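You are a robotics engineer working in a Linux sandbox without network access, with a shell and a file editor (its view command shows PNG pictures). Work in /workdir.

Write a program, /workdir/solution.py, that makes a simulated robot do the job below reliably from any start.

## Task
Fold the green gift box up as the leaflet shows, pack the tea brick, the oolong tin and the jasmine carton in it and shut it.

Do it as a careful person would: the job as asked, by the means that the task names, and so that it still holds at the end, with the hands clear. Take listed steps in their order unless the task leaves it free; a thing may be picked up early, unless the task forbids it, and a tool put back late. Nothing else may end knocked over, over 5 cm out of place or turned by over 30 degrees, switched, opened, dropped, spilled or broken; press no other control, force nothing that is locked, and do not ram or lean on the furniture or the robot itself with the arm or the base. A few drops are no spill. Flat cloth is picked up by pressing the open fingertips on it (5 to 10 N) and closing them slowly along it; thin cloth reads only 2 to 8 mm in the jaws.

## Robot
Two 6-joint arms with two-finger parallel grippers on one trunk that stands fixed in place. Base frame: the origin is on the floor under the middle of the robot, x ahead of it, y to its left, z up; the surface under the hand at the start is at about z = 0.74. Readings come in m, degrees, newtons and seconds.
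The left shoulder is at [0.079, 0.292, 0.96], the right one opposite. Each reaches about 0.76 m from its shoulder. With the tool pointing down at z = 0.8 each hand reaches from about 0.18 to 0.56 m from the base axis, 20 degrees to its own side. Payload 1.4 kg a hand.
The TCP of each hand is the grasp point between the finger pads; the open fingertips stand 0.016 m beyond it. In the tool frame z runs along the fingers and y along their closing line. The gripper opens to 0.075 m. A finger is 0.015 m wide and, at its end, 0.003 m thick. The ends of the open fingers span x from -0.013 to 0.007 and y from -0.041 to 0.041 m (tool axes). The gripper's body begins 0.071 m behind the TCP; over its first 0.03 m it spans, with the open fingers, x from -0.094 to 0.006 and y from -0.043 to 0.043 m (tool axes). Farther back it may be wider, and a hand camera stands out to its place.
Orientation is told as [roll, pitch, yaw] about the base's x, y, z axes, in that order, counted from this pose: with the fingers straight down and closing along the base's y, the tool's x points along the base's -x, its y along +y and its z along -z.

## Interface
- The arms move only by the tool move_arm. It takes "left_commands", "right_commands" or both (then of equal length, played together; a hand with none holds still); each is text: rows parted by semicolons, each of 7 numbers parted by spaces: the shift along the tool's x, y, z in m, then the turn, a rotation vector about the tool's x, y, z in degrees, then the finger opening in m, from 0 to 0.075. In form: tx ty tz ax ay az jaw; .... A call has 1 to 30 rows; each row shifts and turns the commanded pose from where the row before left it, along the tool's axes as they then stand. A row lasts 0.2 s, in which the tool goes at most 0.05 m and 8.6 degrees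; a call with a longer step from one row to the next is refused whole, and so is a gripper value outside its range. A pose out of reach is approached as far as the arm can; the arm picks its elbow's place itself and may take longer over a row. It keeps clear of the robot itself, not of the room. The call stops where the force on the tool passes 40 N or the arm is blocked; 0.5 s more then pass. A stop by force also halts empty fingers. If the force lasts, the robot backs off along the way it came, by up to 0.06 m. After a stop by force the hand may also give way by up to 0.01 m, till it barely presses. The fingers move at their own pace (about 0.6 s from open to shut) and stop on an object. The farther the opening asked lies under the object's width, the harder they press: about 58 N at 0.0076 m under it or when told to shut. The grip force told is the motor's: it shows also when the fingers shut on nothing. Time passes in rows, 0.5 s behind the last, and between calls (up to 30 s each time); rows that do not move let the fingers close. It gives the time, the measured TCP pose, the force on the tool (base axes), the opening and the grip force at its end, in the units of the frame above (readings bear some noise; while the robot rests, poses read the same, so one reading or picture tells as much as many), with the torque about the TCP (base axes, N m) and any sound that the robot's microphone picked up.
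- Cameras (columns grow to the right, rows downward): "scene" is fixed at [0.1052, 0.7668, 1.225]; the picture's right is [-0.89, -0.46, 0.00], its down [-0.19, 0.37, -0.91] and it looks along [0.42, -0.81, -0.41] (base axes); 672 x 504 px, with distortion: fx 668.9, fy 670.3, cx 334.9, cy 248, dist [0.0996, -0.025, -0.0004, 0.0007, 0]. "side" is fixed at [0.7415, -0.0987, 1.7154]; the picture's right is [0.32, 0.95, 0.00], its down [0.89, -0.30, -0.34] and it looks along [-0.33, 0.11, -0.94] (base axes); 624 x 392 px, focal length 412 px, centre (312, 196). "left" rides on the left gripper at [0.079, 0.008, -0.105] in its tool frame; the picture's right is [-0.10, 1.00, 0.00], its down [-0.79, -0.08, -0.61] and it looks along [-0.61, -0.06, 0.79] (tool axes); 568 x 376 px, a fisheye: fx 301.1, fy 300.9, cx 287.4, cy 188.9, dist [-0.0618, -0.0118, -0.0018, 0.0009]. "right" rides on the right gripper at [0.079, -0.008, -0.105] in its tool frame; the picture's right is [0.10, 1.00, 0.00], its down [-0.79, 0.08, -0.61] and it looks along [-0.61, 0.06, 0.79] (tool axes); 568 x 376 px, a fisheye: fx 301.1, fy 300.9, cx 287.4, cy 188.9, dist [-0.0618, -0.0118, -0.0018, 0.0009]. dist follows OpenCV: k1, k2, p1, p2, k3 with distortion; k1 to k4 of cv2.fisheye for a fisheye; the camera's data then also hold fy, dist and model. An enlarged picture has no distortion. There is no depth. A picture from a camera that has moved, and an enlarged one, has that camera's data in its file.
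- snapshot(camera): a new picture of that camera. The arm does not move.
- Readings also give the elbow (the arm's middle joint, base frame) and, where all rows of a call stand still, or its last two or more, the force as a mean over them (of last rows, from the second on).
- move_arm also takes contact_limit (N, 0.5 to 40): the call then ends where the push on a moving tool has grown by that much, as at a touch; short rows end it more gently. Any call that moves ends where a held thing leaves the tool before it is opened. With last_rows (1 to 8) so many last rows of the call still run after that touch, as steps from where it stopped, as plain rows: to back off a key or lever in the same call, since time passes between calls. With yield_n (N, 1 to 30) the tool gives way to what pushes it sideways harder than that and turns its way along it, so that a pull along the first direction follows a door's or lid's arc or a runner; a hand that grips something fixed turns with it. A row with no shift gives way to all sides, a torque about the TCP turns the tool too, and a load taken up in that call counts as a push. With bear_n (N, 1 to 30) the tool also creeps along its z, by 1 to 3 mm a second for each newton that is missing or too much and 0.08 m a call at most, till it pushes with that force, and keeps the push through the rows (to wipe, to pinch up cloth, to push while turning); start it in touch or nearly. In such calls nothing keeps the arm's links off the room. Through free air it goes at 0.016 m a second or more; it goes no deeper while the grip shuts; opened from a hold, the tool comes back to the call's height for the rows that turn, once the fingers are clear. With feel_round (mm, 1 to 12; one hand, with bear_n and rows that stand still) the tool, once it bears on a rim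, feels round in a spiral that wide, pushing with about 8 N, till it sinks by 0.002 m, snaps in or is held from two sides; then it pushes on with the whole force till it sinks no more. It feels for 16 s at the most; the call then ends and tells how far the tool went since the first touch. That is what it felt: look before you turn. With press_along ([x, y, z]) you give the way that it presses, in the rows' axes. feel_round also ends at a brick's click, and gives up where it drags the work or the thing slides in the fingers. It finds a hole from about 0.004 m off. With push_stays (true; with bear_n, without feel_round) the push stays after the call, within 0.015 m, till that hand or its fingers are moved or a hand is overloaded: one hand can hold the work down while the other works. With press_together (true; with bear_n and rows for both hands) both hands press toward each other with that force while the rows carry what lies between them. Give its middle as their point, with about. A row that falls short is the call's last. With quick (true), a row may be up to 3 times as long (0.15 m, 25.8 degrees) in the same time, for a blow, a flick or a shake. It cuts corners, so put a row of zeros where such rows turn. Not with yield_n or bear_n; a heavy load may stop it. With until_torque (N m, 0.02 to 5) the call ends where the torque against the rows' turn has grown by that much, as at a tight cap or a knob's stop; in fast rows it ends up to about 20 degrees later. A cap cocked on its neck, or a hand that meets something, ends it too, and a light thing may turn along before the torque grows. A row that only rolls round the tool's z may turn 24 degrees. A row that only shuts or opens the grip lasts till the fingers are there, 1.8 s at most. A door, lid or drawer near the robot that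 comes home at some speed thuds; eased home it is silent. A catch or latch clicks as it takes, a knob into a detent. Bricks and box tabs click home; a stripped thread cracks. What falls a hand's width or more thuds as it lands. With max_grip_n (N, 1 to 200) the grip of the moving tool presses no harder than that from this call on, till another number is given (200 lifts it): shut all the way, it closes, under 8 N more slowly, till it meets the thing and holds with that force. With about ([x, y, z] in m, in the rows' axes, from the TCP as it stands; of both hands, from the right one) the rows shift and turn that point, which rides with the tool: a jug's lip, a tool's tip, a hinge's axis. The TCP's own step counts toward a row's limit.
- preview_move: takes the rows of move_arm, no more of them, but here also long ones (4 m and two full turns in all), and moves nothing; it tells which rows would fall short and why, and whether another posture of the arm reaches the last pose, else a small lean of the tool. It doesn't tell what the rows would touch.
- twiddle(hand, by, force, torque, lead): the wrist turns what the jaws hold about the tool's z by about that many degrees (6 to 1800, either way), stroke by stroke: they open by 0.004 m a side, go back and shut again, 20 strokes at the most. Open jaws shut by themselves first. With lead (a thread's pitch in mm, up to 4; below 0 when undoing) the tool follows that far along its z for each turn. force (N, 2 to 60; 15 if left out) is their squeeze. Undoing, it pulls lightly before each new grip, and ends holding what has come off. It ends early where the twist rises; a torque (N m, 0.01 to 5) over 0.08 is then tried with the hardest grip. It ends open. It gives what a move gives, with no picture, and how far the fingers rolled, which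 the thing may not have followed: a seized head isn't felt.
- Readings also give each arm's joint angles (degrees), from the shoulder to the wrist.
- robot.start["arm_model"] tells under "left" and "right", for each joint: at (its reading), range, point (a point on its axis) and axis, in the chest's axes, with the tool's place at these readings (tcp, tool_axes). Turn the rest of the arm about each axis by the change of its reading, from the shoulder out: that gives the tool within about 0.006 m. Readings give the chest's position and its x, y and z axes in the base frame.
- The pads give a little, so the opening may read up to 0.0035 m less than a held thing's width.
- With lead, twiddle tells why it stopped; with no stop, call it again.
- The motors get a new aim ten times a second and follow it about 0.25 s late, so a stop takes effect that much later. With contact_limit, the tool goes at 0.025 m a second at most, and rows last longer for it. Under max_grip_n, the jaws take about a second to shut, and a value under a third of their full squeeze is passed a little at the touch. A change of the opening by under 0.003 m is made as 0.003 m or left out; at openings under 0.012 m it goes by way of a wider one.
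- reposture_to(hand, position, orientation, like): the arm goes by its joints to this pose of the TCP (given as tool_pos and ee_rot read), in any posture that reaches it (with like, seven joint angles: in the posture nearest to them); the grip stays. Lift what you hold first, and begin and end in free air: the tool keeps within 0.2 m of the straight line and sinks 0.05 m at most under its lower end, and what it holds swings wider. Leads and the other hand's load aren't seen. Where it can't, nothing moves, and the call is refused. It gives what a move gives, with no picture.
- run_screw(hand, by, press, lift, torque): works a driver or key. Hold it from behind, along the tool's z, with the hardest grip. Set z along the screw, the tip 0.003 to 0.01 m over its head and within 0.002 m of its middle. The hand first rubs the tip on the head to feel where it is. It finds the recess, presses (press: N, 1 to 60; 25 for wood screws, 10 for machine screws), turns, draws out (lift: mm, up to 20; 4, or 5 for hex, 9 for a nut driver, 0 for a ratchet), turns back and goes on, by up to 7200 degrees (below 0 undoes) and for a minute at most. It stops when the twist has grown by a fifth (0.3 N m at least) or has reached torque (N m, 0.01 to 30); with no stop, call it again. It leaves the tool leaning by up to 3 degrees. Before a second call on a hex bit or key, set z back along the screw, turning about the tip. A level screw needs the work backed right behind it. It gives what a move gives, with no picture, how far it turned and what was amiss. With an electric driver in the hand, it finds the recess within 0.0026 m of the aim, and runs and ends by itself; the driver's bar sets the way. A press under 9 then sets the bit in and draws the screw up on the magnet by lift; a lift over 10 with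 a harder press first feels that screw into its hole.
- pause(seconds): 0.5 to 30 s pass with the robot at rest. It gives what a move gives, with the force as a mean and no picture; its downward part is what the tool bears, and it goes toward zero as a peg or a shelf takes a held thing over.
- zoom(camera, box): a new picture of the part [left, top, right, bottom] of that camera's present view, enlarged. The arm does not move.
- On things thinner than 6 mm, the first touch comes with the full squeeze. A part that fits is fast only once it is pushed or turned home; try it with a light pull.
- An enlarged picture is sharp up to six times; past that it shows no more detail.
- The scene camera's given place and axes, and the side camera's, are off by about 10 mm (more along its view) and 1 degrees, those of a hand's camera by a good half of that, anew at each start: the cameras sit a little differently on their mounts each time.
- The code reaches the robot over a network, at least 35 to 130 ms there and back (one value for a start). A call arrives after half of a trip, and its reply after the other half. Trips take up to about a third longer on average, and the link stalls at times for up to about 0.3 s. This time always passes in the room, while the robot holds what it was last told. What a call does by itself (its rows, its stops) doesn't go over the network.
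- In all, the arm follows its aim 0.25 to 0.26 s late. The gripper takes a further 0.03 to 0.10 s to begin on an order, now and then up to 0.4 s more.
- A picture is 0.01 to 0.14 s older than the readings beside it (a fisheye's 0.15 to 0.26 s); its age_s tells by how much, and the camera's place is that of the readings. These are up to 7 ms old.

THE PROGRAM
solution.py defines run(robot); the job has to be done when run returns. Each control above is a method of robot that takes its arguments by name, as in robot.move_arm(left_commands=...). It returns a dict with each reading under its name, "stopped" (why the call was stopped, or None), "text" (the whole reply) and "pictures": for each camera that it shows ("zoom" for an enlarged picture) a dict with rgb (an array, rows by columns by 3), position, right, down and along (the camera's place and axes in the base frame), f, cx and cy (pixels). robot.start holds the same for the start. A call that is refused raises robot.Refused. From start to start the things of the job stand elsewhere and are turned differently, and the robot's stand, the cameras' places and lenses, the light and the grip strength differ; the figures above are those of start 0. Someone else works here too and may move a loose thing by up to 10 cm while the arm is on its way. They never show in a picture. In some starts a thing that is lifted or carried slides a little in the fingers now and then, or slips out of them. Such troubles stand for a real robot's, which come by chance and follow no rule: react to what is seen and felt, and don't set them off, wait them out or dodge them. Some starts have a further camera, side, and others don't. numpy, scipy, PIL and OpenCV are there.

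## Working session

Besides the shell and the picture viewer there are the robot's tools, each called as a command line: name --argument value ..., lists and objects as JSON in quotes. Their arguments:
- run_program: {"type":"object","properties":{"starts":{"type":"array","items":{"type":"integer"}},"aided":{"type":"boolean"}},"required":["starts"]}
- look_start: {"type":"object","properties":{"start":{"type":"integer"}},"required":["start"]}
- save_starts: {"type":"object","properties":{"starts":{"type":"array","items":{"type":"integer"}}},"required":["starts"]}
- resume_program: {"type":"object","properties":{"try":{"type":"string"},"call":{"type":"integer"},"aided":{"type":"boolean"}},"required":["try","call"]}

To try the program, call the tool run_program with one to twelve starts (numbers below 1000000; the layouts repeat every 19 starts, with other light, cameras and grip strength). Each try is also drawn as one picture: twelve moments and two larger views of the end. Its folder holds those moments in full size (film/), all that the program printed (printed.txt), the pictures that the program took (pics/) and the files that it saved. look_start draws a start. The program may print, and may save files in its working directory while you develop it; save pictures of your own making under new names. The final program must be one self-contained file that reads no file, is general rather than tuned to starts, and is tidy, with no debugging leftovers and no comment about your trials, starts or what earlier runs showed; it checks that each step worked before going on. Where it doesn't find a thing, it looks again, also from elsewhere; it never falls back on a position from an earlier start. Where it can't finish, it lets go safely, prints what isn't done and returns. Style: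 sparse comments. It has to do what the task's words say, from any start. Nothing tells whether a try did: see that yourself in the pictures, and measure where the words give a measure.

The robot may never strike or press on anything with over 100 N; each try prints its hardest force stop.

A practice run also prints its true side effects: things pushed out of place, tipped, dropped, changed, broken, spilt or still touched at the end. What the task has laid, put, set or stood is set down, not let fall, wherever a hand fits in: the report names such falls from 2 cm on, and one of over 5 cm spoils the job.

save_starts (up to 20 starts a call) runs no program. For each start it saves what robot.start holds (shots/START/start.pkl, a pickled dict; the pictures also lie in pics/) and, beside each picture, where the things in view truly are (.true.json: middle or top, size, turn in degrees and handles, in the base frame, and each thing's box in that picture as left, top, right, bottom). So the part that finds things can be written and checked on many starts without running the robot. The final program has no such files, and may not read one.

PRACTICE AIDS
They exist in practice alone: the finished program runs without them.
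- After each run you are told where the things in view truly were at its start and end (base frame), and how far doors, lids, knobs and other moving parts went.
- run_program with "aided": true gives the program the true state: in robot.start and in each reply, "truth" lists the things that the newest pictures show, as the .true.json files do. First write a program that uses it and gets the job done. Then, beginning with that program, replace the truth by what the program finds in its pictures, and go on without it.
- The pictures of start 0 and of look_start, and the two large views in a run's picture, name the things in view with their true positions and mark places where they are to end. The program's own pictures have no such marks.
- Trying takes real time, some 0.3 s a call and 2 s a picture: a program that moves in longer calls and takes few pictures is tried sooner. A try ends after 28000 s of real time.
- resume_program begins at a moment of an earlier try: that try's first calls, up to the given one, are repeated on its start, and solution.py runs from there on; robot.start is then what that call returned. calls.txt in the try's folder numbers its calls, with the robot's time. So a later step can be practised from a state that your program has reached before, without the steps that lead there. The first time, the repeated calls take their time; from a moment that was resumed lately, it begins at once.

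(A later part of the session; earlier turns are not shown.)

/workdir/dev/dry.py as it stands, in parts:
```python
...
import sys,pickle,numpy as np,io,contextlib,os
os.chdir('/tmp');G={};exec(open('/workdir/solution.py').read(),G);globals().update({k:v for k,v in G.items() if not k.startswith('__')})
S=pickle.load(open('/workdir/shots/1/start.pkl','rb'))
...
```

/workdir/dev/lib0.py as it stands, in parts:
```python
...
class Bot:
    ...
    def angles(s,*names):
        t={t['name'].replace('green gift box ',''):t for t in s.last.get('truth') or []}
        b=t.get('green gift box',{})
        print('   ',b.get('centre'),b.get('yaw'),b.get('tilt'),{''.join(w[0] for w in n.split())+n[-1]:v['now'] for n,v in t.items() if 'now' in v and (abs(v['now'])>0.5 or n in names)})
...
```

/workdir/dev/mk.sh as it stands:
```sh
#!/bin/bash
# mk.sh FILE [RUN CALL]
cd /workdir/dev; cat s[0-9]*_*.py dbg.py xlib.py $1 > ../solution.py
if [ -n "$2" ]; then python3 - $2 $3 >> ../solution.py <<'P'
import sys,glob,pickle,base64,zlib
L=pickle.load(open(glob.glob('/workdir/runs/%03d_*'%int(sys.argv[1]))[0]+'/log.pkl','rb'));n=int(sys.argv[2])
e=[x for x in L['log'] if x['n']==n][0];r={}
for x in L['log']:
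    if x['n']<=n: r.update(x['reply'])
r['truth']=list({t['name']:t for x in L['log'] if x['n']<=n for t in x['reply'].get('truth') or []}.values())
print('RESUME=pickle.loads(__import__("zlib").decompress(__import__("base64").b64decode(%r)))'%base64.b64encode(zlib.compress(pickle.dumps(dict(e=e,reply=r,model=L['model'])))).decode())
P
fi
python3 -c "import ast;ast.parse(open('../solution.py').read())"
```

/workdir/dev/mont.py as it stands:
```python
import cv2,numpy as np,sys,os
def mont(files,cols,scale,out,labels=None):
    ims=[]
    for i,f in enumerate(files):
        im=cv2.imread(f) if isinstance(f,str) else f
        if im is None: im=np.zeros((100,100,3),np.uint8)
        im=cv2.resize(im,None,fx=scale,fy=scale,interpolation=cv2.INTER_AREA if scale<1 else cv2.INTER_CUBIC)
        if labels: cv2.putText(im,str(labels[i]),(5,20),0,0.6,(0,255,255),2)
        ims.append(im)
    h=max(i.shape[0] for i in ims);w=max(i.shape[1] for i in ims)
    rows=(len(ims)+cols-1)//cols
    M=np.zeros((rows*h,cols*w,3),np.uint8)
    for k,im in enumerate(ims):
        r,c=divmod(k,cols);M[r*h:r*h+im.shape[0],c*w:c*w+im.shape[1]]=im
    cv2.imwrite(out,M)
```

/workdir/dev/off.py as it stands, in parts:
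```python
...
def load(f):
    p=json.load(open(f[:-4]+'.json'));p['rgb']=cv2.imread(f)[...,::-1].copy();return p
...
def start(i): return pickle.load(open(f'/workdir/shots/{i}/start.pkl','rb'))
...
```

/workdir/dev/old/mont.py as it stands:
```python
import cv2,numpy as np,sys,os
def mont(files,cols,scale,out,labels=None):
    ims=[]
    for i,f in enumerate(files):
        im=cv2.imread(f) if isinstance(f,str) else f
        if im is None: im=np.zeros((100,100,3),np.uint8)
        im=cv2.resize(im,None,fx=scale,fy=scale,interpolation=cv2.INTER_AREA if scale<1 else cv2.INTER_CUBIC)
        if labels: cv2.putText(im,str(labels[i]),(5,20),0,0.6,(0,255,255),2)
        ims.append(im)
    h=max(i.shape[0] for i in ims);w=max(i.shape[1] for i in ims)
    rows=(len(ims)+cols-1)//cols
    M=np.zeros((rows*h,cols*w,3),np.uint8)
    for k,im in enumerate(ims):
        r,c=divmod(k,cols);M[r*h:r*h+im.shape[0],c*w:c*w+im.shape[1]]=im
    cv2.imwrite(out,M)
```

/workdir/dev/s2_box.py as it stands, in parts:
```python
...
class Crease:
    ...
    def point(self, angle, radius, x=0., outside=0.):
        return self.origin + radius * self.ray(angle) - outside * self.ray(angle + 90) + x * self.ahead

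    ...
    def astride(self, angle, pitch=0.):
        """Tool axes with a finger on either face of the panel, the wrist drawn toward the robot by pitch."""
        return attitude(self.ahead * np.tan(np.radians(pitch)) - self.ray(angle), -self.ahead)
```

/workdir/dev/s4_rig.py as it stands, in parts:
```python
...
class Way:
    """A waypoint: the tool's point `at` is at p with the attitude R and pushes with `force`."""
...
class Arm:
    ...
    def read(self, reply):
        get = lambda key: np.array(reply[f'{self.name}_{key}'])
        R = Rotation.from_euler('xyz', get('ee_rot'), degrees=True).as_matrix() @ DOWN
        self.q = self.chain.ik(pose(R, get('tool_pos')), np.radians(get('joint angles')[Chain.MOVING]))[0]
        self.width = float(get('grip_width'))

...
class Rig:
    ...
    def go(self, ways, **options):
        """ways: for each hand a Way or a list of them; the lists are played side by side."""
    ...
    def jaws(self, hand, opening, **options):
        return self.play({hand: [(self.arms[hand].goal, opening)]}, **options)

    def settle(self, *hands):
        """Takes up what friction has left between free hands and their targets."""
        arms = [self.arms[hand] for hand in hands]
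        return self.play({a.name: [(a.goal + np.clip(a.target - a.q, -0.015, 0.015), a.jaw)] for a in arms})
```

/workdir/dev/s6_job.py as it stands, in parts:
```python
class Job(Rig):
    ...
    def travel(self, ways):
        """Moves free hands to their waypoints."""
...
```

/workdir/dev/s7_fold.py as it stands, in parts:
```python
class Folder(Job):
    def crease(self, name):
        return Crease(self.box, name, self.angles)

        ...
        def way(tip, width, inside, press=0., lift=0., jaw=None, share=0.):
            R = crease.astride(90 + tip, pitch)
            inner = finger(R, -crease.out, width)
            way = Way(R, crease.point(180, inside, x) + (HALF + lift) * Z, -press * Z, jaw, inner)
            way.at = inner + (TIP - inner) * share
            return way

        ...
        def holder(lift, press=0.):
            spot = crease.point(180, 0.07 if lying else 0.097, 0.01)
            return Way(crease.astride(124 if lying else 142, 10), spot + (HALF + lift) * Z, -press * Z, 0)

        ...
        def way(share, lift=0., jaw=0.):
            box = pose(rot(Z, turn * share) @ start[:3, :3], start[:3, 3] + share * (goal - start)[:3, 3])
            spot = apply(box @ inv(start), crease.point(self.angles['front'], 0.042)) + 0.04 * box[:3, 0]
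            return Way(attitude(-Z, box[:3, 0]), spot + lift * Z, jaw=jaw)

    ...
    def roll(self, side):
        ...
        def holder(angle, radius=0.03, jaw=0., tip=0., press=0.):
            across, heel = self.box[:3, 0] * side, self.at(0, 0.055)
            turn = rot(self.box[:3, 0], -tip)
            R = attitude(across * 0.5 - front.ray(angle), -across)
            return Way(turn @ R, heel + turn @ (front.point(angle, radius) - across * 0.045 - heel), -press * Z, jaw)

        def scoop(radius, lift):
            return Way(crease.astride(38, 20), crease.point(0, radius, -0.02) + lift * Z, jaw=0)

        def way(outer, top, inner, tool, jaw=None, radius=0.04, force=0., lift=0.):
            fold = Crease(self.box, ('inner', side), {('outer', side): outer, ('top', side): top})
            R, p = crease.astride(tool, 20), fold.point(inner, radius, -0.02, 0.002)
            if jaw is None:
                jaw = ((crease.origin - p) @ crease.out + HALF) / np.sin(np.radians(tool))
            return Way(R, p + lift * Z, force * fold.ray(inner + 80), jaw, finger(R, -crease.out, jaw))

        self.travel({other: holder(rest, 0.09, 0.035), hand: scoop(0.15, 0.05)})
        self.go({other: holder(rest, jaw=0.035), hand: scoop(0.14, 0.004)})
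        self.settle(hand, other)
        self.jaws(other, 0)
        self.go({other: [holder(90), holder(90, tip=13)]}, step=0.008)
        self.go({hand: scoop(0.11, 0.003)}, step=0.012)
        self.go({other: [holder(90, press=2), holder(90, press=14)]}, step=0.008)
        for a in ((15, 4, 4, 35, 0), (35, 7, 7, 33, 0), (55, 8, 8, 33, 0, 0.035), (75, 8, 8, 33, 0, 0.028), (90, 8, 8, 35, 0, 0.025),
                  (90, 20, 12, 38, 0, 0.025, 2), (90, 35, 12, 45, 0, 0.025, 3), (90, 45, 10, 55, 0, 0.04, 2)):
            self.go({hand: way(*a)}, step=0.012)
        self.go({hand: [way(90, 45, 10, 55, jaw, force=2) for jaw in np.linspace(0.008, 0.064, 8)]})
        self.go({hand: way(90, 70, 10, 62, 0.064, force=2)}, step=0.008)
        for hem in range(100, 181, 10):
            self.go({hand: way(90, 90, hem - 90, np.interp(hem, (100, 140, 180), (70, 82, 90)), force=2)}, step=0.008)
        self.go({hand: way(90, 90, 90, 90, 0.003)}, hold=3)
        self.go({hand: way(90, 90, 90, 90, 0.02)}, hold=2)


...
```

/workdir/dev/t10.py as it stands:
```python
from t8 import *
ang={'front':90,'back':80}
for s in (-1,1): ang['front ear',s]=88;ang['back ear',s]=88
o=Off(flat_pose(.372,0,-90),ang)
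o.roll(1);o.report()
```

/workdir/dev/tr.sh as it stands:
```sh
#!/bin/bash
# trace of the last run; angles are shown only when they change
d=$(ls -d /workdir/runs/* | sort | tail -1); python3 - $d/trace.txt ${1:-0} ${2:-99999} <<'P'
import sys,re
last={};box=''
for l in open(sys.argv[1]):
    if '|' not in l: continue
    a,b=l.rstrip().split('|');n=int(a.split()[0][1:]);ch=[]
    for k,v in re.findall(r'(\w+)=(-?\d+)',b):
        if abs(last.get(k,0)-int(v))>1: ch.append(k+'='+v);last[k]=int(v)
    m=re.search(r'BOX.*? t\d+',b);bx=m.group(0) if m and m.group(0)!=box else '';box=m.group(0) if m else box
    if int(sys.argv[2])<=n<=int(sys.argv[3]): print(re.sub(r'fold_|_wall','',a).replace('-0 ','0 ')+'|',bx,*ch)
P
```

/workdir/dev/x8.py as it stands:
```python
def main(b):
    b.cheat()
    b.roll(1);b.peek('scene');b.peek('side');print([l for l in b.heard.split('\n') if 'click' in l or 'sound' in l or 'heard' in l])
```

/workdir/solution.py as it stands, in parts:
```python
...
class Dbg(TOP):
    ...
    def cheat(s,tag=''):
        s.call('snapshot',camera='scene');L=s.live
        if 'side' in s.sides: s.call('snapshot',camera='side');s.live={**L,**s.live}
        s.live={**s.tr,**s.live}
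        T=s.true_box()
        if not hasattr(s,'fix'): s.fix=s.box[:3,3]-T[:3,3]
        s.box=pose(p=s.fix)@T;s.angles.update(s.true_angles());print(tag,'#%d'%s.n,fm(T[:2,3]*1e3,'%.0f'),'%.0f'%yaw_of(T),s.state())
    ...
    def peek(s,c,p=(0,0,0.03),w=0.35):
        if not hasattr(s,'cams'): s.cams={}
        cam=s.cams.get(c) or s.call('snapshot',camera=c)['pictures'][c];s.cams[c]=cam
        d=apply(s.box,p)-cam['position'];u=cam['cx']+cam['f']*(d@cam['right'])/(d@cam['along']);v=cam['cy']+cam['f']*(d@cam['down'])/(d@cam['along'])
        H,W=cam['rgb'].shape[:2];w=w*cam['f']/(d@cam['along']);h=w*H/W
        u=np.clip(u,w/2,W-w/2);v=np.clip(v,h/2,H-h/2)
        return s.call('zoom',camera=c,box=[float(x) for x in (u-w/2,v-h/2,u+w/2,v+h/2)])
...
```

```bash
cd /workdir/dev; ./tr.sh
```

```text
#262 roll:858 l -44 -73 90 f 0 -1 0 g35 r 244 -22 52 f -2 1 -1 g0 |  front=75 Lbe=85 Lfe=90 Rfe=84
#263 roll:859 l -45 -58 33 f 1 0 -1 g35 r 233 -21 7 f -1 0 -1 g0 |  back=78
#264 roll:860 r 232 -21 4 f 1 -1 0 g0 l -45 -61 30 f 0 0 -1 g35 | 
#265 roll:861 l -44 -61 30 f 0 0 0 g3 | 
#266 roll:862 l -45 -43 55 f 0 0 0 g3 | BOX -1 1 14 y1 t14 front=88
#267 roll:863 r 203 -22 2 f 1 -1 1 g0 |  Rbe=88
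#268 roll:864 l -48 -53 29 f 0 0 -13 g3 | BOX -3 0 1 y1 t0 front=90 Lout=7 Ltop=3 Rinn=2 Rout=5 Rtop=3
#269 roll:867 r 196 -21 27 f 0 0 2 g0 |  Rinn=7 Rout=12 Rtop=8
#270 roll:867 r 176 -21 63 f 1 -1 2 g0 |  Rout=30
#271 roll:867 r 145 -20 84 f 1 -1 1 g0 |  Rfe=87 Rout=53
#272 roll:867 r 112 -22 89 f 0 -1 1 g0 |  Rinn=5 Rout=75 Rtop=6
#273 roll:867 r 88 -24 88 f 0 0 1 g0 |  Rbe=90 Rfe=90 Rout=90
#274 roll:867 r 80 -21 85 f -1 -1 0 g0 |  Rinn=11 Rtop=16
#275 roll:867 r 73 -21 81 f -1 -1 -1 g0 |  Rtop=34
#276 roll:867 r 65 -22 80 f -1 -1 2 g0 |  Rbe=92 Rtop=46
#277 roll:868 r 72 -20 80 f 1 0 -2 g64 | BOX -4 0 1 y1 t0 Rbe=89 Rout=86
#278 roll:869 r 70 -19 60 f 1 0 -2 g64 | BOX -3 0 1 y1 t0 Rinn=13 Rout=89 Rtop=64
#279 roll:871 r 71 -19 48 f 0 0 -3 g51 | BOX -3 0 -0 y1 t0 back=80 Rbe=92 Rinn=31 Rtop=72
#280 roll:871 r 72 -19 43 f 0 0 -3 g48 |  Rinn=36 Rtop=77
#281 roll:871 r 72 -19 38 f 0 0 -3 g45 |  Rinn=45
#282 roll:871 r 75 -19 34 f 1 0 -3 g41 |  Rbe=90 Rinn=57
#283 roll:871 r 77 -19 30 f 1 0 -3 g34 | BOX -3 0 1 y1 t0 Rinn=68
#284 roll:871 r 80 -19 27 f 2 0 -3 g30 |  Rinn=76
#285 roll:871 r 82 -19 25 f 2 0 -3 g24 |  Rinn=84 Rtop=75
#286 roll:871 r 85 -19 24 f 2 0 -3 g17 |  Rinn=94
#287 roll:871 r 88 -19 23 f 2 0 -2 g13 |  Rinn=110 Rtop=68
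#288 roll:872 r 86 -20 22 f 0 0 -2 g8 | BOX -3 0 -0 y1 t0
#289 roll:873 r 85 -19 22 f 1 0 -1 g20 | BOX -3 0 1 y1 t0 back=82 Rinn=101
```

```bash
cd /workdir/dev; python3 - <<'P'
s=open('s7_fold.py').read()
s=s.replace("""        self.travel({other: holder(rest, 0.09, 0.035), hand: scoop(0.15, 0.05)})
        self.go({other: holder(rest, jaw=0.035), hand: scoop(0.14, 0.004)})
        self.settle(hand, other)
        self.jaws(other, 0)
        self.go({other: [holder(90), holder(90, tip=13)]}, step=0.008)
""","""        def nudge(angle, x=0.112):
            return Way(crease.astride(38), self.crease('back').point(angle, 0.112, 0, 0.008) + x * crease.out, jaw=0)

        behind = min(self.angles['back'], 80) - 9
        self.travel({other: holder(rest, 0.09, 0.035), hand: nudge(behind, 0.16)})
        self.go({other: holder(rest, jaw=0.035), hand: nudge(behind)})
        self.settle(other)
        self.jaws(other, 0)
        self.go({other: [holder(91), holder(91, press=8)]}, step=0.008)
        self.go({hand: nudge(99)}, step=0.012, hold=3)
        self.go({hand: [nudge(behind), nudge(behind, 0.16), scoop(0.15, 0.05), scoop(0.14, 0.004)]})
        self.settle(hand)
        self.go({other: [holder(90), holder(90, tip=13)]}, step=0.008)
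""")
s=s.replace("(90, 45, 10, 55, 0, 0.04, 2)):","(90, 45, 10, 55, 0, 0.035, 2)):")
s=s.replace("""        self.go({hand: way(90, 70, 10, 62, 0.064, force=2)}, step=0.008)
        for hem in range(100, 181, 10):
            self.go({hand: way(90, 90, hem - 90, np.interp(hem, (100, 140, 180), (70, 82, 90)), force=2)}, step=0.008)
""","""        self.go({hand: way(90, 70, 10, 62, 0.064, 0.03, 2)}, step=0.008)
        for hem in range(100, 181, 10):
            radius, tool = np.interp(hem, (110, 160), (0.027, 0.045)), np.interp(hem, (100, 140, 180), (70, 82, 90))
            self.go({hand: way(90, 90, hem - 90, tool, radius=radius, force=3)}, step=0.008)
""")
s=s.replace("""        self.go({hand: way(90, 90, 90, 90, 0.003)}, hold=3)
        self.go({hand: way(90, 90, 90, 90, 0.02)}, hold=2)""","""        self.go({hand: way(90, 90, 90, 90, 0.006, 0.05)}, hold=3)
        self.go({hand: way(90, 90, 90, 90, 0.02, 0.05)}, hold=2)""")
open('s7_fold.py','w').write(s)
P
python3 t10.py | sed -n 1,8p
./mk.sh x8.py 45 259; python3 dry.py
```

```text
roll:192 l  mar J3:57 trunk 125 z 89/152 gap 9000 
roll:192 r  mar J4:34 trunk 102 z 103/115 gap 197 
roll:193 l  mar J3:52 trunk 125 z 29/92 gap 182 
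roll:193 r  mar J5:36 trunk 104 z 103/115 gap 147 
roll:196 l  mar J3:52 trunk 115 z 29/92 gap 148 front:-1
roll:197 r  mar J5:36 trunk 134 z 111/123 gap 116 Rwin:-1
roll:198 r  mar J5:34 trunk 60 z 2/11 gap 148 
roll:200 l  mar J4:51 trunk 125 z 29/92 gap 245 front:-1
dry: 3 lines []
```

resume_program --try "045_start1" --call 259 --aided true

```text
start 1: the program ran to its end; ended at 534 s after 38 calls; force stops 1, the hardest at 40 N; side effects: gift box front is still touched; gift box right front ear is still touched; gift box right side is still touched; gift box right roll is still touched; gift box right inner is still touched; picture: runs/050_start1/film.png
truly, at the start (base frame, m): green gift box middle [0.416, -0.169, 0.741], turned 175.0 degrees; tea brick middle [0.422, 0.198, 0.75], turned -94.0 degrees; green gift box inside top [0.415, -0.173, 0.743], turned 175.0 degrees; oolong tin middle [0.396, 0.279, 0.751], turned -149.0 degrees; jasmine carton middle [0.462, -0.5, 0.751], turned 97.0 degrees; green gift box right back ear middle [0.296, -0.241, 0.741], turned to 0.0 degrees (shut 90.0, open 0.0); green gift box right outer wall middle [0.294, -0.159, 0.741], turned to -0.0 degrees (shut 90.0, open 0.0); green gift box back wall middle [0.409, -0.252, 0.741], turned to -0.0 degrees (shut 90.0, open 0.0); green gift box right lid wing middle [0.299, -0.325, 0.741], turned to 0.0 degrees (shut 90.0, open 0.0); green gift box right wall top middle [0.261, -0.156, 0.741], turned to 0.0 degrees (shut 90.0, open 0.0); green gift box right inner wall middle [0.23, -0.153, 0.741], turned to 0.0 degrees (shut 90.0, open 0.0); green gift box lid middle [0.402, -0.333, 0.741], turned to -0.0 degrees (shut 90.0, open 0.0); green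 gift box right front ear middle [0.309, -0.078, 0.741], turned to -0.0 degrees (shut 90.0, open 0.0); green gift box front wall middle [0.423, -0.087, 0.741], turned to 0.0 degrees (shut 90.0, open 0.0); green gift box tuck flap middle [0.395, -0.41, 0.741], turned to -0.0 degrees (shut 90.0, open 0.0); green gift box left back ear middle [0.522, -0.26, 0.741], turned to 0.0 degrees (shut 90.0, open 0.0)
truly, at the end (base frame, m): green gift box middle [0.371, 0.008, 0.742], turned -89.0 degrees; tea brick middle [0.3, 0.252, 0.75], turned -138.0 degrees; green gift box inside top [0.375, 0.008, 0.743], turned -89.0 degrees; oolong tin middle [0.396, 0.279, 0.751], turned -149.0 degrees; jasmine carton middle [0.462, -0.5, 0.751], turned 97.0 degrees; green gift box right wall top middle [0.374, -0.101, 0.801], turned to 22.4 degrees (shut 90.0, open 0.0); green gift box right inner wall middle [0.374, -0.097, 0.832], turned to -0.9 degrees (shut 90.0, open 0.0); green gift box right outer wall middle [0.374, -0.093, 0.77], turned to 74.5 degrees (shut 90.0, open 0.0); green gift box right front ear middle [0.344, -0.083, 0.769], turned to 88.5 degrees (shut 90.0, open 0.0); green gift box left front ear middle [0.339, 0.097, 0.769], turned to 89.7 degrees (shut 90.0, open 0.0); green gift box front wall middle [0.318, 0.006, 0.77], turned to 90.6 degrees (shut 90.0, open 0.0); green gift box right back ear middle [0.405, -0.082, 0.77], turned to 87.6 degrees (shut 90.0, open 0.0); green gift box right lid wing middle [0.432, -0.094, 0.852], turned to 1.4 degrees (shut 90.0, open 0.0); green gift box left back ear middle [0.401, 0.1, 0.77], turned to 85.3 degrees (shut 90.0, open 0.0); green gift box left outer wall middle [0.368, 0.13, 0.742], turned to 0.2 degrees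 (shut 90.0, open 0.0); green gift box back wall middle [0.427, 0.009, 0.771], turned to 87.3 degrees (shut 90.0, open 0.0)
truly, parts that move: green gift box right back ear turns from 90 (shut) to 0 (open) degrees: 0 at the start, 0 to 90.2 on the way, 87.6 at the end; green gift box right outer wall turns from 90 (shut) to 0 (open) degrees: -0 at the start, -0 to 90.5 on the way, 74.5 at the end; green gift box back wall turns from 90 (shut) to 0 (open) degrees: -0 at the start, -0 to 92.5 on the way, 87.3 at the end; green gift box right lid wing turns from 90 (shut) to 0 (open) degrees: 0 at the start, 0 to 7.2 on the way, 1.4 at the end; green gift box right wall top turns from 90 (shut) to 0 (open) degrees: 0 at the start, 0 to 46.9 on the way, 22.4 at the end; green gift box right inner wall turns from 90 (shut) to 0 (open) degrees: 0 at the start, -7.1 to 11.6 on the way, -0.9 at the end; green gift box lid turns from 90 (shut) to 0 (open) degrees: -0 at the start, -1 to 1 on the way, 1 at the end; green gift box right front ear turns from 90 (shut) to 0 (open) degrees: -0 at the start, -0 to 90.1 on the way, 88.5 at the end
 #261 372 5 -90 back=78 front=75 Lbe=85 Lfe=90 Rbe=88 Rfe=84 tuck=10
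TEXT #292 ['stopped in row 2 (right hand): the force on the tool passed its limit at 40 N (the readings are from after the stop); the commanded pose is now the measured one']
[]
```

```bash
cd /workdir/dev; ./tr.sh
```

```text
#262 roll:862 l -43 -74 89 f 0 0 1 g35 r 161 97 105 f -1 0 0 g0 |  front=75 Lbe=85 Lfe=90 Rbe=88 Rfe=84
#263 roll:863 l -44 -58 34 f 1 0 -2 g35 r 112 98 100 f 1 0 1 g0 |  back=78 tuck=10
#264 roll:864 l -45 -62 30 f 0 0 -1 g35 | 
#265 roll:865 l -46 -62 30 f 0 0 0 g2 | 
#266 roll:866 l -47 -53 29 f 0 0 -6 g2 |  front=91
#267 roll:867 r 112 48 112 f 1 -2 1 g0 | BOX 1 -1 2 y1 t1 back=92 Rwin=7
#268 roll:868 r 234 -20 7 f -2 1 -1 g0 | 
#269 roll:869 r 232 -21 5 f -1 0 0 g0 | 
#270 roll:870 l -45 -44 56 f 0 0 0 g3 | BOX 2 0 14 y1 t15 back=88 front=88
#271 roll:871 r 205 -23 2 f -1 0 0 g0 | BOX 0 0 14 y1 t14
#272 roll:872 l -49 -53 28 f 0 0 -13 g3 | BOX -2 0 1 y1 t0 front=90 Rinn=2 Rout=5 Rtop=3
#273 roll:875 r 197 -21 27 f 0 -1 1 g0 |  Rinn=8 Rout=11 Rtop=9
#274 roll:875 r 176 -21 63 f 1 -1 2 g0 | BOX -2 0 -0 y1 t0 Rout=31
#275 roll:875 r 145 -21 84 f 0 -1 1 g0 | BOX -2 0 1 y1 t0 Rfe=87 Rout=54
#276 roll:875 r 112 -22 89 f -1 0 0 g0 |  Rinn=5 Rout=75 Rtop=6
#277 roll:875 r 90 -23 87 f -1 0 0 g0 |  Rbe=90 Rfe=90 Rout=90
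#278 roll:875 r 82 -22 85 f -2 -1 -1 g0 |  Rinn=11 Rtop=17
#279 roll:875 r 75 -21 81 f -2 -1 -1 g0 |  Rtop=35
#280 roll:875 r 68 -22 80 f -2 -1 0 g0 |  Rtop=47
#281 roll:876 r 74 -19 80 f -1 1 -3 g64 | BOX -2 0 -0 y1 t0 Rout=85 Rtop=22
#282 roll:877 r 68 -19 76 f -3 4 -12 g64 |  Rout=89
#283 roll:880 r 75 -18 66 f -5 4 -15 g37 | BOX -2 1 -0 y1 t0 Rinn=-2 Rtop=14
#284 roll:880 r 75 -17 65 f -5 4 -17 g36 |  Rtop=16
#285 roll:880 r 74 -18 64 f -5 5 -20 g36 | 
#286 roll:880 r 74 -17 62 f -5 6 -23 g36 | 
#287 roll:880 r 76 -17 61 f -5 7 -26 g33 | 
#288 roll:880 r 79 -17 58 f -5 8 -28 g30 |  Rtop=18
#289 roll:880 r 82 -18 55 f -5 9 -31 g26 |  Rtop=20
#290 roll:880 r 86 -18 54 f -4 9 -30 g16 |  Rinn=-4 Rtop=17
#291 roll:880 r 91 -17 54 f -3 9 -30 g8 |  Rinn=-7 Rtop=15
#292 roll:881 r 94 -11 52 f 0 0 0 g7 STOP | BOX -2 -1 1 y1 t0 Rinn=-2 Rout=85
#293 roll:882 r 96 -10 46 f -5 7 -26 g20 | BOX -3 -1 1 y1 t0 Rbe=88 Rfe=88 Rout=74 Rtop=22
```

```bash
cd /workdir/dev; python3 - <<'P'
s=open('s7_fold.py').read()
a=s.index("        for a in ((15, 4, 4, 35, 0)");b=s.index("        for hem in range(100")
s=s[:a]+'''        self.go({hand: [way(15, 4, 4, 35, 0), way(35, 7, 7, 33, 0), way(55, 8, 8, 33, 0, 0.035), way(75, 8, 8, 35, 0, 0.028),
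                        way(90, 8, 8, 40, 0, 0.025), way(90, 20, 12, 50, 0, 0.025, 2), way(90, 35, 12, 65, 0, 0.025, 2)]}, step=0.012)
        self.go({hand: [way(90, 35, 12, 65, jaw, 0.025, 1) for jaw in np.linspace(0.004, 0.052, 13)]})
        self.go({hand: way(90, 68, 12, 70, 0.052, 0.025, 2)}, step=0.008)
'''+s[b:]
s=s.replace("np.interp(hem, (100, 140, 180), (70, 82, 90))","np.interp(hem, (100, 140, 180), (74, 83, 90))")
open('s7_fold.py','w').write(s)
P
python3 t10.py | sed -n 9,20p
./mk.sh x8.py 50 272; python3 - <<'P'
s=open('/workdir/solution.py').read()
s=s.replace("        behind = min(","        go,tr,se,ja=self.go,self.travel,self.settle,self.jaws;self.go=self.travel=self.settle=self.jaws=lambda *a,**k:0\n        behind = min(").replace("        self.go({hand: [way(15, 4, 4","        self.go,self.travel,self.settle,self.jaws=go,tr,se,ja\n        self.go({hand: [way(15, 4, 4").replace("def main(b):\n    b.cheat()","def main(b):\n    b.peek('side')")
open('/workdir/solution.py','w').write(s)
P
python3 dry.py
```

```text
roll:201 r  mar J3:35 trunk 73 z 1/10 gap 224 Rinn:-1
roll:202 l  mar J3:50 trunk 103 z 29/92 gap 218 front:-1
roll:203 r  mar J3:29 trunk 59 z 30/34 gap 56 
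roll:205 r  mar J3:41 trunk 59 z 59/113 gap 59 
roll:206 r  mar J3:43 trunk 56 z 48/106 gap 49 
roll:209 r  mar J3:46 trunk 52 z 13/79 gap 31 Rfe:1
roll:210 r  mar J3:54 trunk 62 z 8/74 gap 33 base:5 Rfe:-1 Rbe:4 Rout:5
roll:211 r  mar J3:53 trunk 62 z 8/74 gap 39 base:5 Rfe:5 Rout:5
dry: 2 lines []
```

resume_program --try "050_start1" --call 272 --aided true

```text
start 1: the program ran to its end; ended at 535 s after 20 calls; force stops 0; side effects: gift box front is still touched; gift box right inner is still touched; picture: runs/051_start1/film.png
truly, at the start (base frame, m): green gift box middle [0.416, -0.169, 0.741], turned 175.0 degrees; tea brick middle [0.422, 0.198, 0.75], turned -94.0 degrees; green gift box inside top [0.415, -0.173, 0.743], turned 175.0 degrees; oolong tin middle [0.396, 0.279, 0.751], turned -149.0 degrees; jasmine carton middle [0.462, -0.5, 0.751], turned 97.0 degrees; green gift box right back ear middle [0.296, -0.241, 0.741], turned to 0.0 degrees (shut 90.0, open 0.0); green gift box right outer wall middle [0.294, -0.159, 0.741], turned to -0.0 degrees (shut 90.0, open 0.0); green gift box back wall middle [0.409, -0.252, 0.741], turned to -0.0 degrees (shut 90.0, open 0.0); green gift box right lid wing middle [0.299, -0.325, 0.741], turned to 0.0 degrees (shut 90.0, open 0.0); green gift box right wall top middle [0.261, -0.156, 0.741], turned to 0.0 degrees (shut 90.0, open 0.0); green gift box right inner wall middle [0.23, -0.153, 0.741], turned to 0.0 degrees (shut 90.0, open 0.0); green gift box lid middle [0.402, -0.333, 0.741], turned to -0.0 degrees (shut 90.0, open 0.0); green gift box right front ear middle [0.309, -0.078, 0.741], turned to -0.0 degrees (shut 90.0, open 0.0); green gift box front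 wall middle [0.423, -0.087, 0.741], turned to 0.0 degrees (shut 90.0, open 0.0); green gift box tuck flap middle [0.395, -0.41, 0.741], turned to -0.0 degrees (shut 90.0, open 0.0); green gift box left back ear middle [0.522, -0.26, 0.741], turned to 0.0 degrees (shut 90.0, open 0.0)
truly, at the end (base frame, m): green gift box middle [0.373, 0.006, 0.742], turned -89.0 degrees; tea brick middle [0.301, 0.25, 0.75], turned -138.0 degrees; green gift box inside top [0.377, 0.006, 0.743], turned -89.0 degrees; oolong tin middle [0.396, 0.279, 0.751], turned -149.0 degrees; jasmine carton middle [0.462, -0.5, 0.751], turned 97.0 degrees; green gift box right front ear middle [0.344, -0.085, 0.769], turned to 89.5 degrees (shut 90.0, open 0.0); green gift box right outer wall middle [0.374, -0.087, 0.771], turned to 89.6 degrees (shut 90.0, open 0.0); green gift box right inner wall middle [0.374, -0.08, 0.772], turned to 97.1 degrees (shut 90.0, open 0.0); green gift box right wall top middle [0.374, -0.084, 0.8], turned to 82.2 degrees (shut 90.0, open 0.0); green gift box left front ear middle [0.341, 0.095, 0.769], turned to 89.7 degrees (shut 90.0, open 0.0); green gift box front wall middle [0.319, 0.005, 0.77], turned to 89.7 degrees (shut 90.0, open 0.0); green gift box right back ear middle [0.405, -0.084, 0.77], turned to 89.5 degrees (shut 90.0, open 0.0); green gift box left back ear middle [0.402, 0.098, 0.77], turned to 85.3 degrees (shut 90.0, open 0.0); green gift box left outer wall middle [0.371, 0.129, 0.742], turned to 0.3 degrees (shut 90.0, open 0.0); green gift box right lid wing middle [0.431, -0.096, 0.853], turned to 1.3 degrees (shut 90.0, open 0.0); green gift box back wall middle [0.428, 0.007, 0.771], turned to 88.1 degrees (shut 90.0, open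 0.0)
truly, parts that move: green gift box right back ear turns from 90 (shut) to 0 (open) degrees: 0 at the start, 0 to 90.1 on the way, 89.5 at the end; green gift box right outer wall turns from 90 (shut) to 0 (open) degrees: -0 at the start, -0 to 90.4 on the way, 89.6 at the end; green gift box back wall turns from 90 (shut) to 0 (open) degrees: -0 at the start, -0 to 92.5 on the way, 88.1 at the end; green gift box right lid wing turns from 90 (shut) to 0 (open) degrees: 0 at the start, 0 to 7.2 on the way, 1.3 at the end; green gift box right wall top turns from 90 (shut) to 0 (open) degrees: 0 at the start, 0 to 98.7 on the way, 82.2 at the end; green gift box right inner wall turns from 90 (shut) to 0 (open) degrees: 0 at the start, 0 to 99.3 on the way, 97.1 at the end; green gift box lid turns from 90 (shut) to 0 (open) degrees: -0 at the start, -1 to 1 on the way, 1 at the end; green gift box right front ear turns from 90 (shut) to 0 (open) degrees: -0 at the start, -0 to 90.1 on the way, 89.5 at the end
TEXT #286 ['stopped in row 1 (right hand): the held thing left the tool; the commanded pose is now the measured one']
TEXT #287 ['heard: click, click']
['heard: click, clickclock: 533.3']
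```

```bash
cd /workdir/dev; ./tr.sh
```

```text
#275 roll:875 r 76 -21 83 f -3 0 -2 g0 | BOX -2 0 1 y1 t0 front=90 Lbe=85 Lfe=90 Rbe=90 Rfe=90 Rinn=12 Rout=90 Rtop=28
#276 roll:877 r 90 -19 78 f 0 0 -2 g52 |  back=87 Rtop=37
#277 roll:878 r 81 -19 65 f 0 0 -4 g52 |  Rtop=60
#278 roll:881 r 78 -20 53 f 0 0 -4 g37 |  Rtop=88
#279 roll:881 r 79 -20 49 f 0 0 -3 g34 |  Rout=88 Rtop=98
#280 roll:881 r 81 -20 45 f 0 0 -6 g37 |  Rinn=20
#281 roll:881 r 80 -20 38 f 1 0 -4 g37 |  Rinn=32
#282 roll:881 r 83 -20 31 f 1 0 -4 g35 |  Rinn=46
#283 roll:881 r 85 -20 25 f 2 0 -4 g30 |  Rinn=57
#284 roll:881 r 85 -21 21 f 2 0 -4 g26 |  Rinn=62
#285 roll:881 r 84 -21 20 f 3 1 -5 g21 | BOX -2 0 -0 y1 t0 Rinn=68 Rtop=94
#287 play:469 l -48 -53 28 f 0 0 -12 g3 r 92 -19 17 f 2 0 -3 g11 |  Rinn=98 Rout=90 Rtop=82
#287 roll:881 r 92 -19 17 f 2 0 -3 g11 | 
#288 roll:882 r 89 -20 17 f -1 1 -6 g9 | 
#289 roll:883 r 94 -20 14 f -1 1 -3 g20 | 
```

```bash
cd /workdir/dev
python3 - <<'P'
from off import *
for i in range(19):
    T={}
    for f in glob.glob(f'/workdir/shots/{i}/pics/*.true.json'):
        d=json.load(open(f))
        for t in (d if isinstance(d,list) else d.get('things',d.get('truth'))): T[t['name']]=t
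    print(i,'side' in start(i)['pictures'],' | '.join('%s %.2f %.2f %4.0f'%(n[:3],*T[n]['centre'][:2],T[n]['yaw']) if n in T else n[:3]+' -' for n in ('green gift box','tea brick','oolong tin','jasmine carton')),[n for n in T if 'gift' not in n and n not in ('tea brick','oolong tin','jasmine carton')])
print(T['tea brick'])
P
```

```text
0 True gre 0.40 0.00 -146 | tea 0.49 0.31   99 | ool 0.44 0.22  -76 | jas 0.35 -0.28   75 []
1 True gre 0.42 -0.17  175 | tea 0.42 0.20  -94 | ool 0.40 0.28 -149 | jas 0.46 -0.50   97 []
2 True gre 0.31 0.01 -115 | tea 0.27 0.40  121 | ool 0.30 0.26   94 | jas 0.43 -0.25 -177 []
3 True gre 0.28 -0.10  -87 | tea 0.50 0.20 -110 | ool 0.39 0.18 -169 | jas 0.39 -0.37  -69 []
4 True gre 0.37 0.06 -157 | tea 0.24 0.31   79 | ool 0.36 0.47  177 | jas 0.26 -0.30   59 []
5 True gre 0.45 0.05  -73 | tea 0.38 0.36   10 | ool 0.60 0.38  175 | jas 0.43 -0.23   30 []
6 True gre 0.41 -0.10  159 | tea 0.31 0.18 -125 | ool 0.49 0.21 -126 | jas 0.47 -0.43  -38 []
7 True gre 0.43 0.09  -45 | tea 0.29 0.39  -87 | ool 0.52 0.42   96 | jas 0.51 -0.27 -119 []
8 True gre 0.43 0.01  -89 | tea 0.62 0.31 -127 | ool 0.34 0.34    2 | jas 0.61 -0.30  -91 []
9 True gre 0.36 0.01  -86 | tea 0.35 0.38  164 | ool 0.49 0.23  -77 | jas 0.32 -0.30  -86 []
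10 True gre 0.32 -0.01  -83 | tea 0.54 0.24   44 | ool 0.28 0.28  -34 | jas 0.23 -0.26   -2 []
11 True gre 0.33 -0.01  -64 | tea 0.44 0.24  -59 | ool 0.32 0.44  135 | jas 0.37 -0.31  163 []
12 True gre 0.44 -0.05 -104 | tea 0.54 0.26   -2 | ool 0.65 0.22   87 | jas 0.55 -0.30 -167 ['red lantern pane']
13 True gre 0.31 0.11  -73 | tea 0.40 0.36   27 | ool 0.37 0.45  110 | jas 0.34 -0.18 -150 []
14 True gre 0.30 0.09 -116 | tea 0.46 0.31   76 | ool 0.36 0.35   99 | jas 0.31 -0.15  -27 []
15 True gre 0.35 -0.08  -64 | tea 0.38 0.29 -161 | ool 0.50 0.22  -68 | jas 0.28 -0.49  -74 []
16 True gre 0.44 0.03  -65 | tea 0.37 0.32  -80 | ool 0.62 0.28   -4 | jas 0.48 -0.37   85 []
17 True gre 0.36 0.03 -125 | tea 0.28 0.35 -100 | ool 0.38 0.38  112 | jas 0.33 -0.22 -103 []
18 True gre 0.48 -0.12  -92 | tea 0.68 0.08 -168 | ool 0.50 0.24  143 | jas 0.42 -0.41  -86 []
{'name': 'tea brick', 'centre': [0.684, 0.079, 0.75], 'size': [0.04, 0.07, 0.02], 'yaw': -168.0, 'tilt': 0, 'foot_top_z': [0.74, 0.76], 'box': [286, 247, 328, 273]}
```

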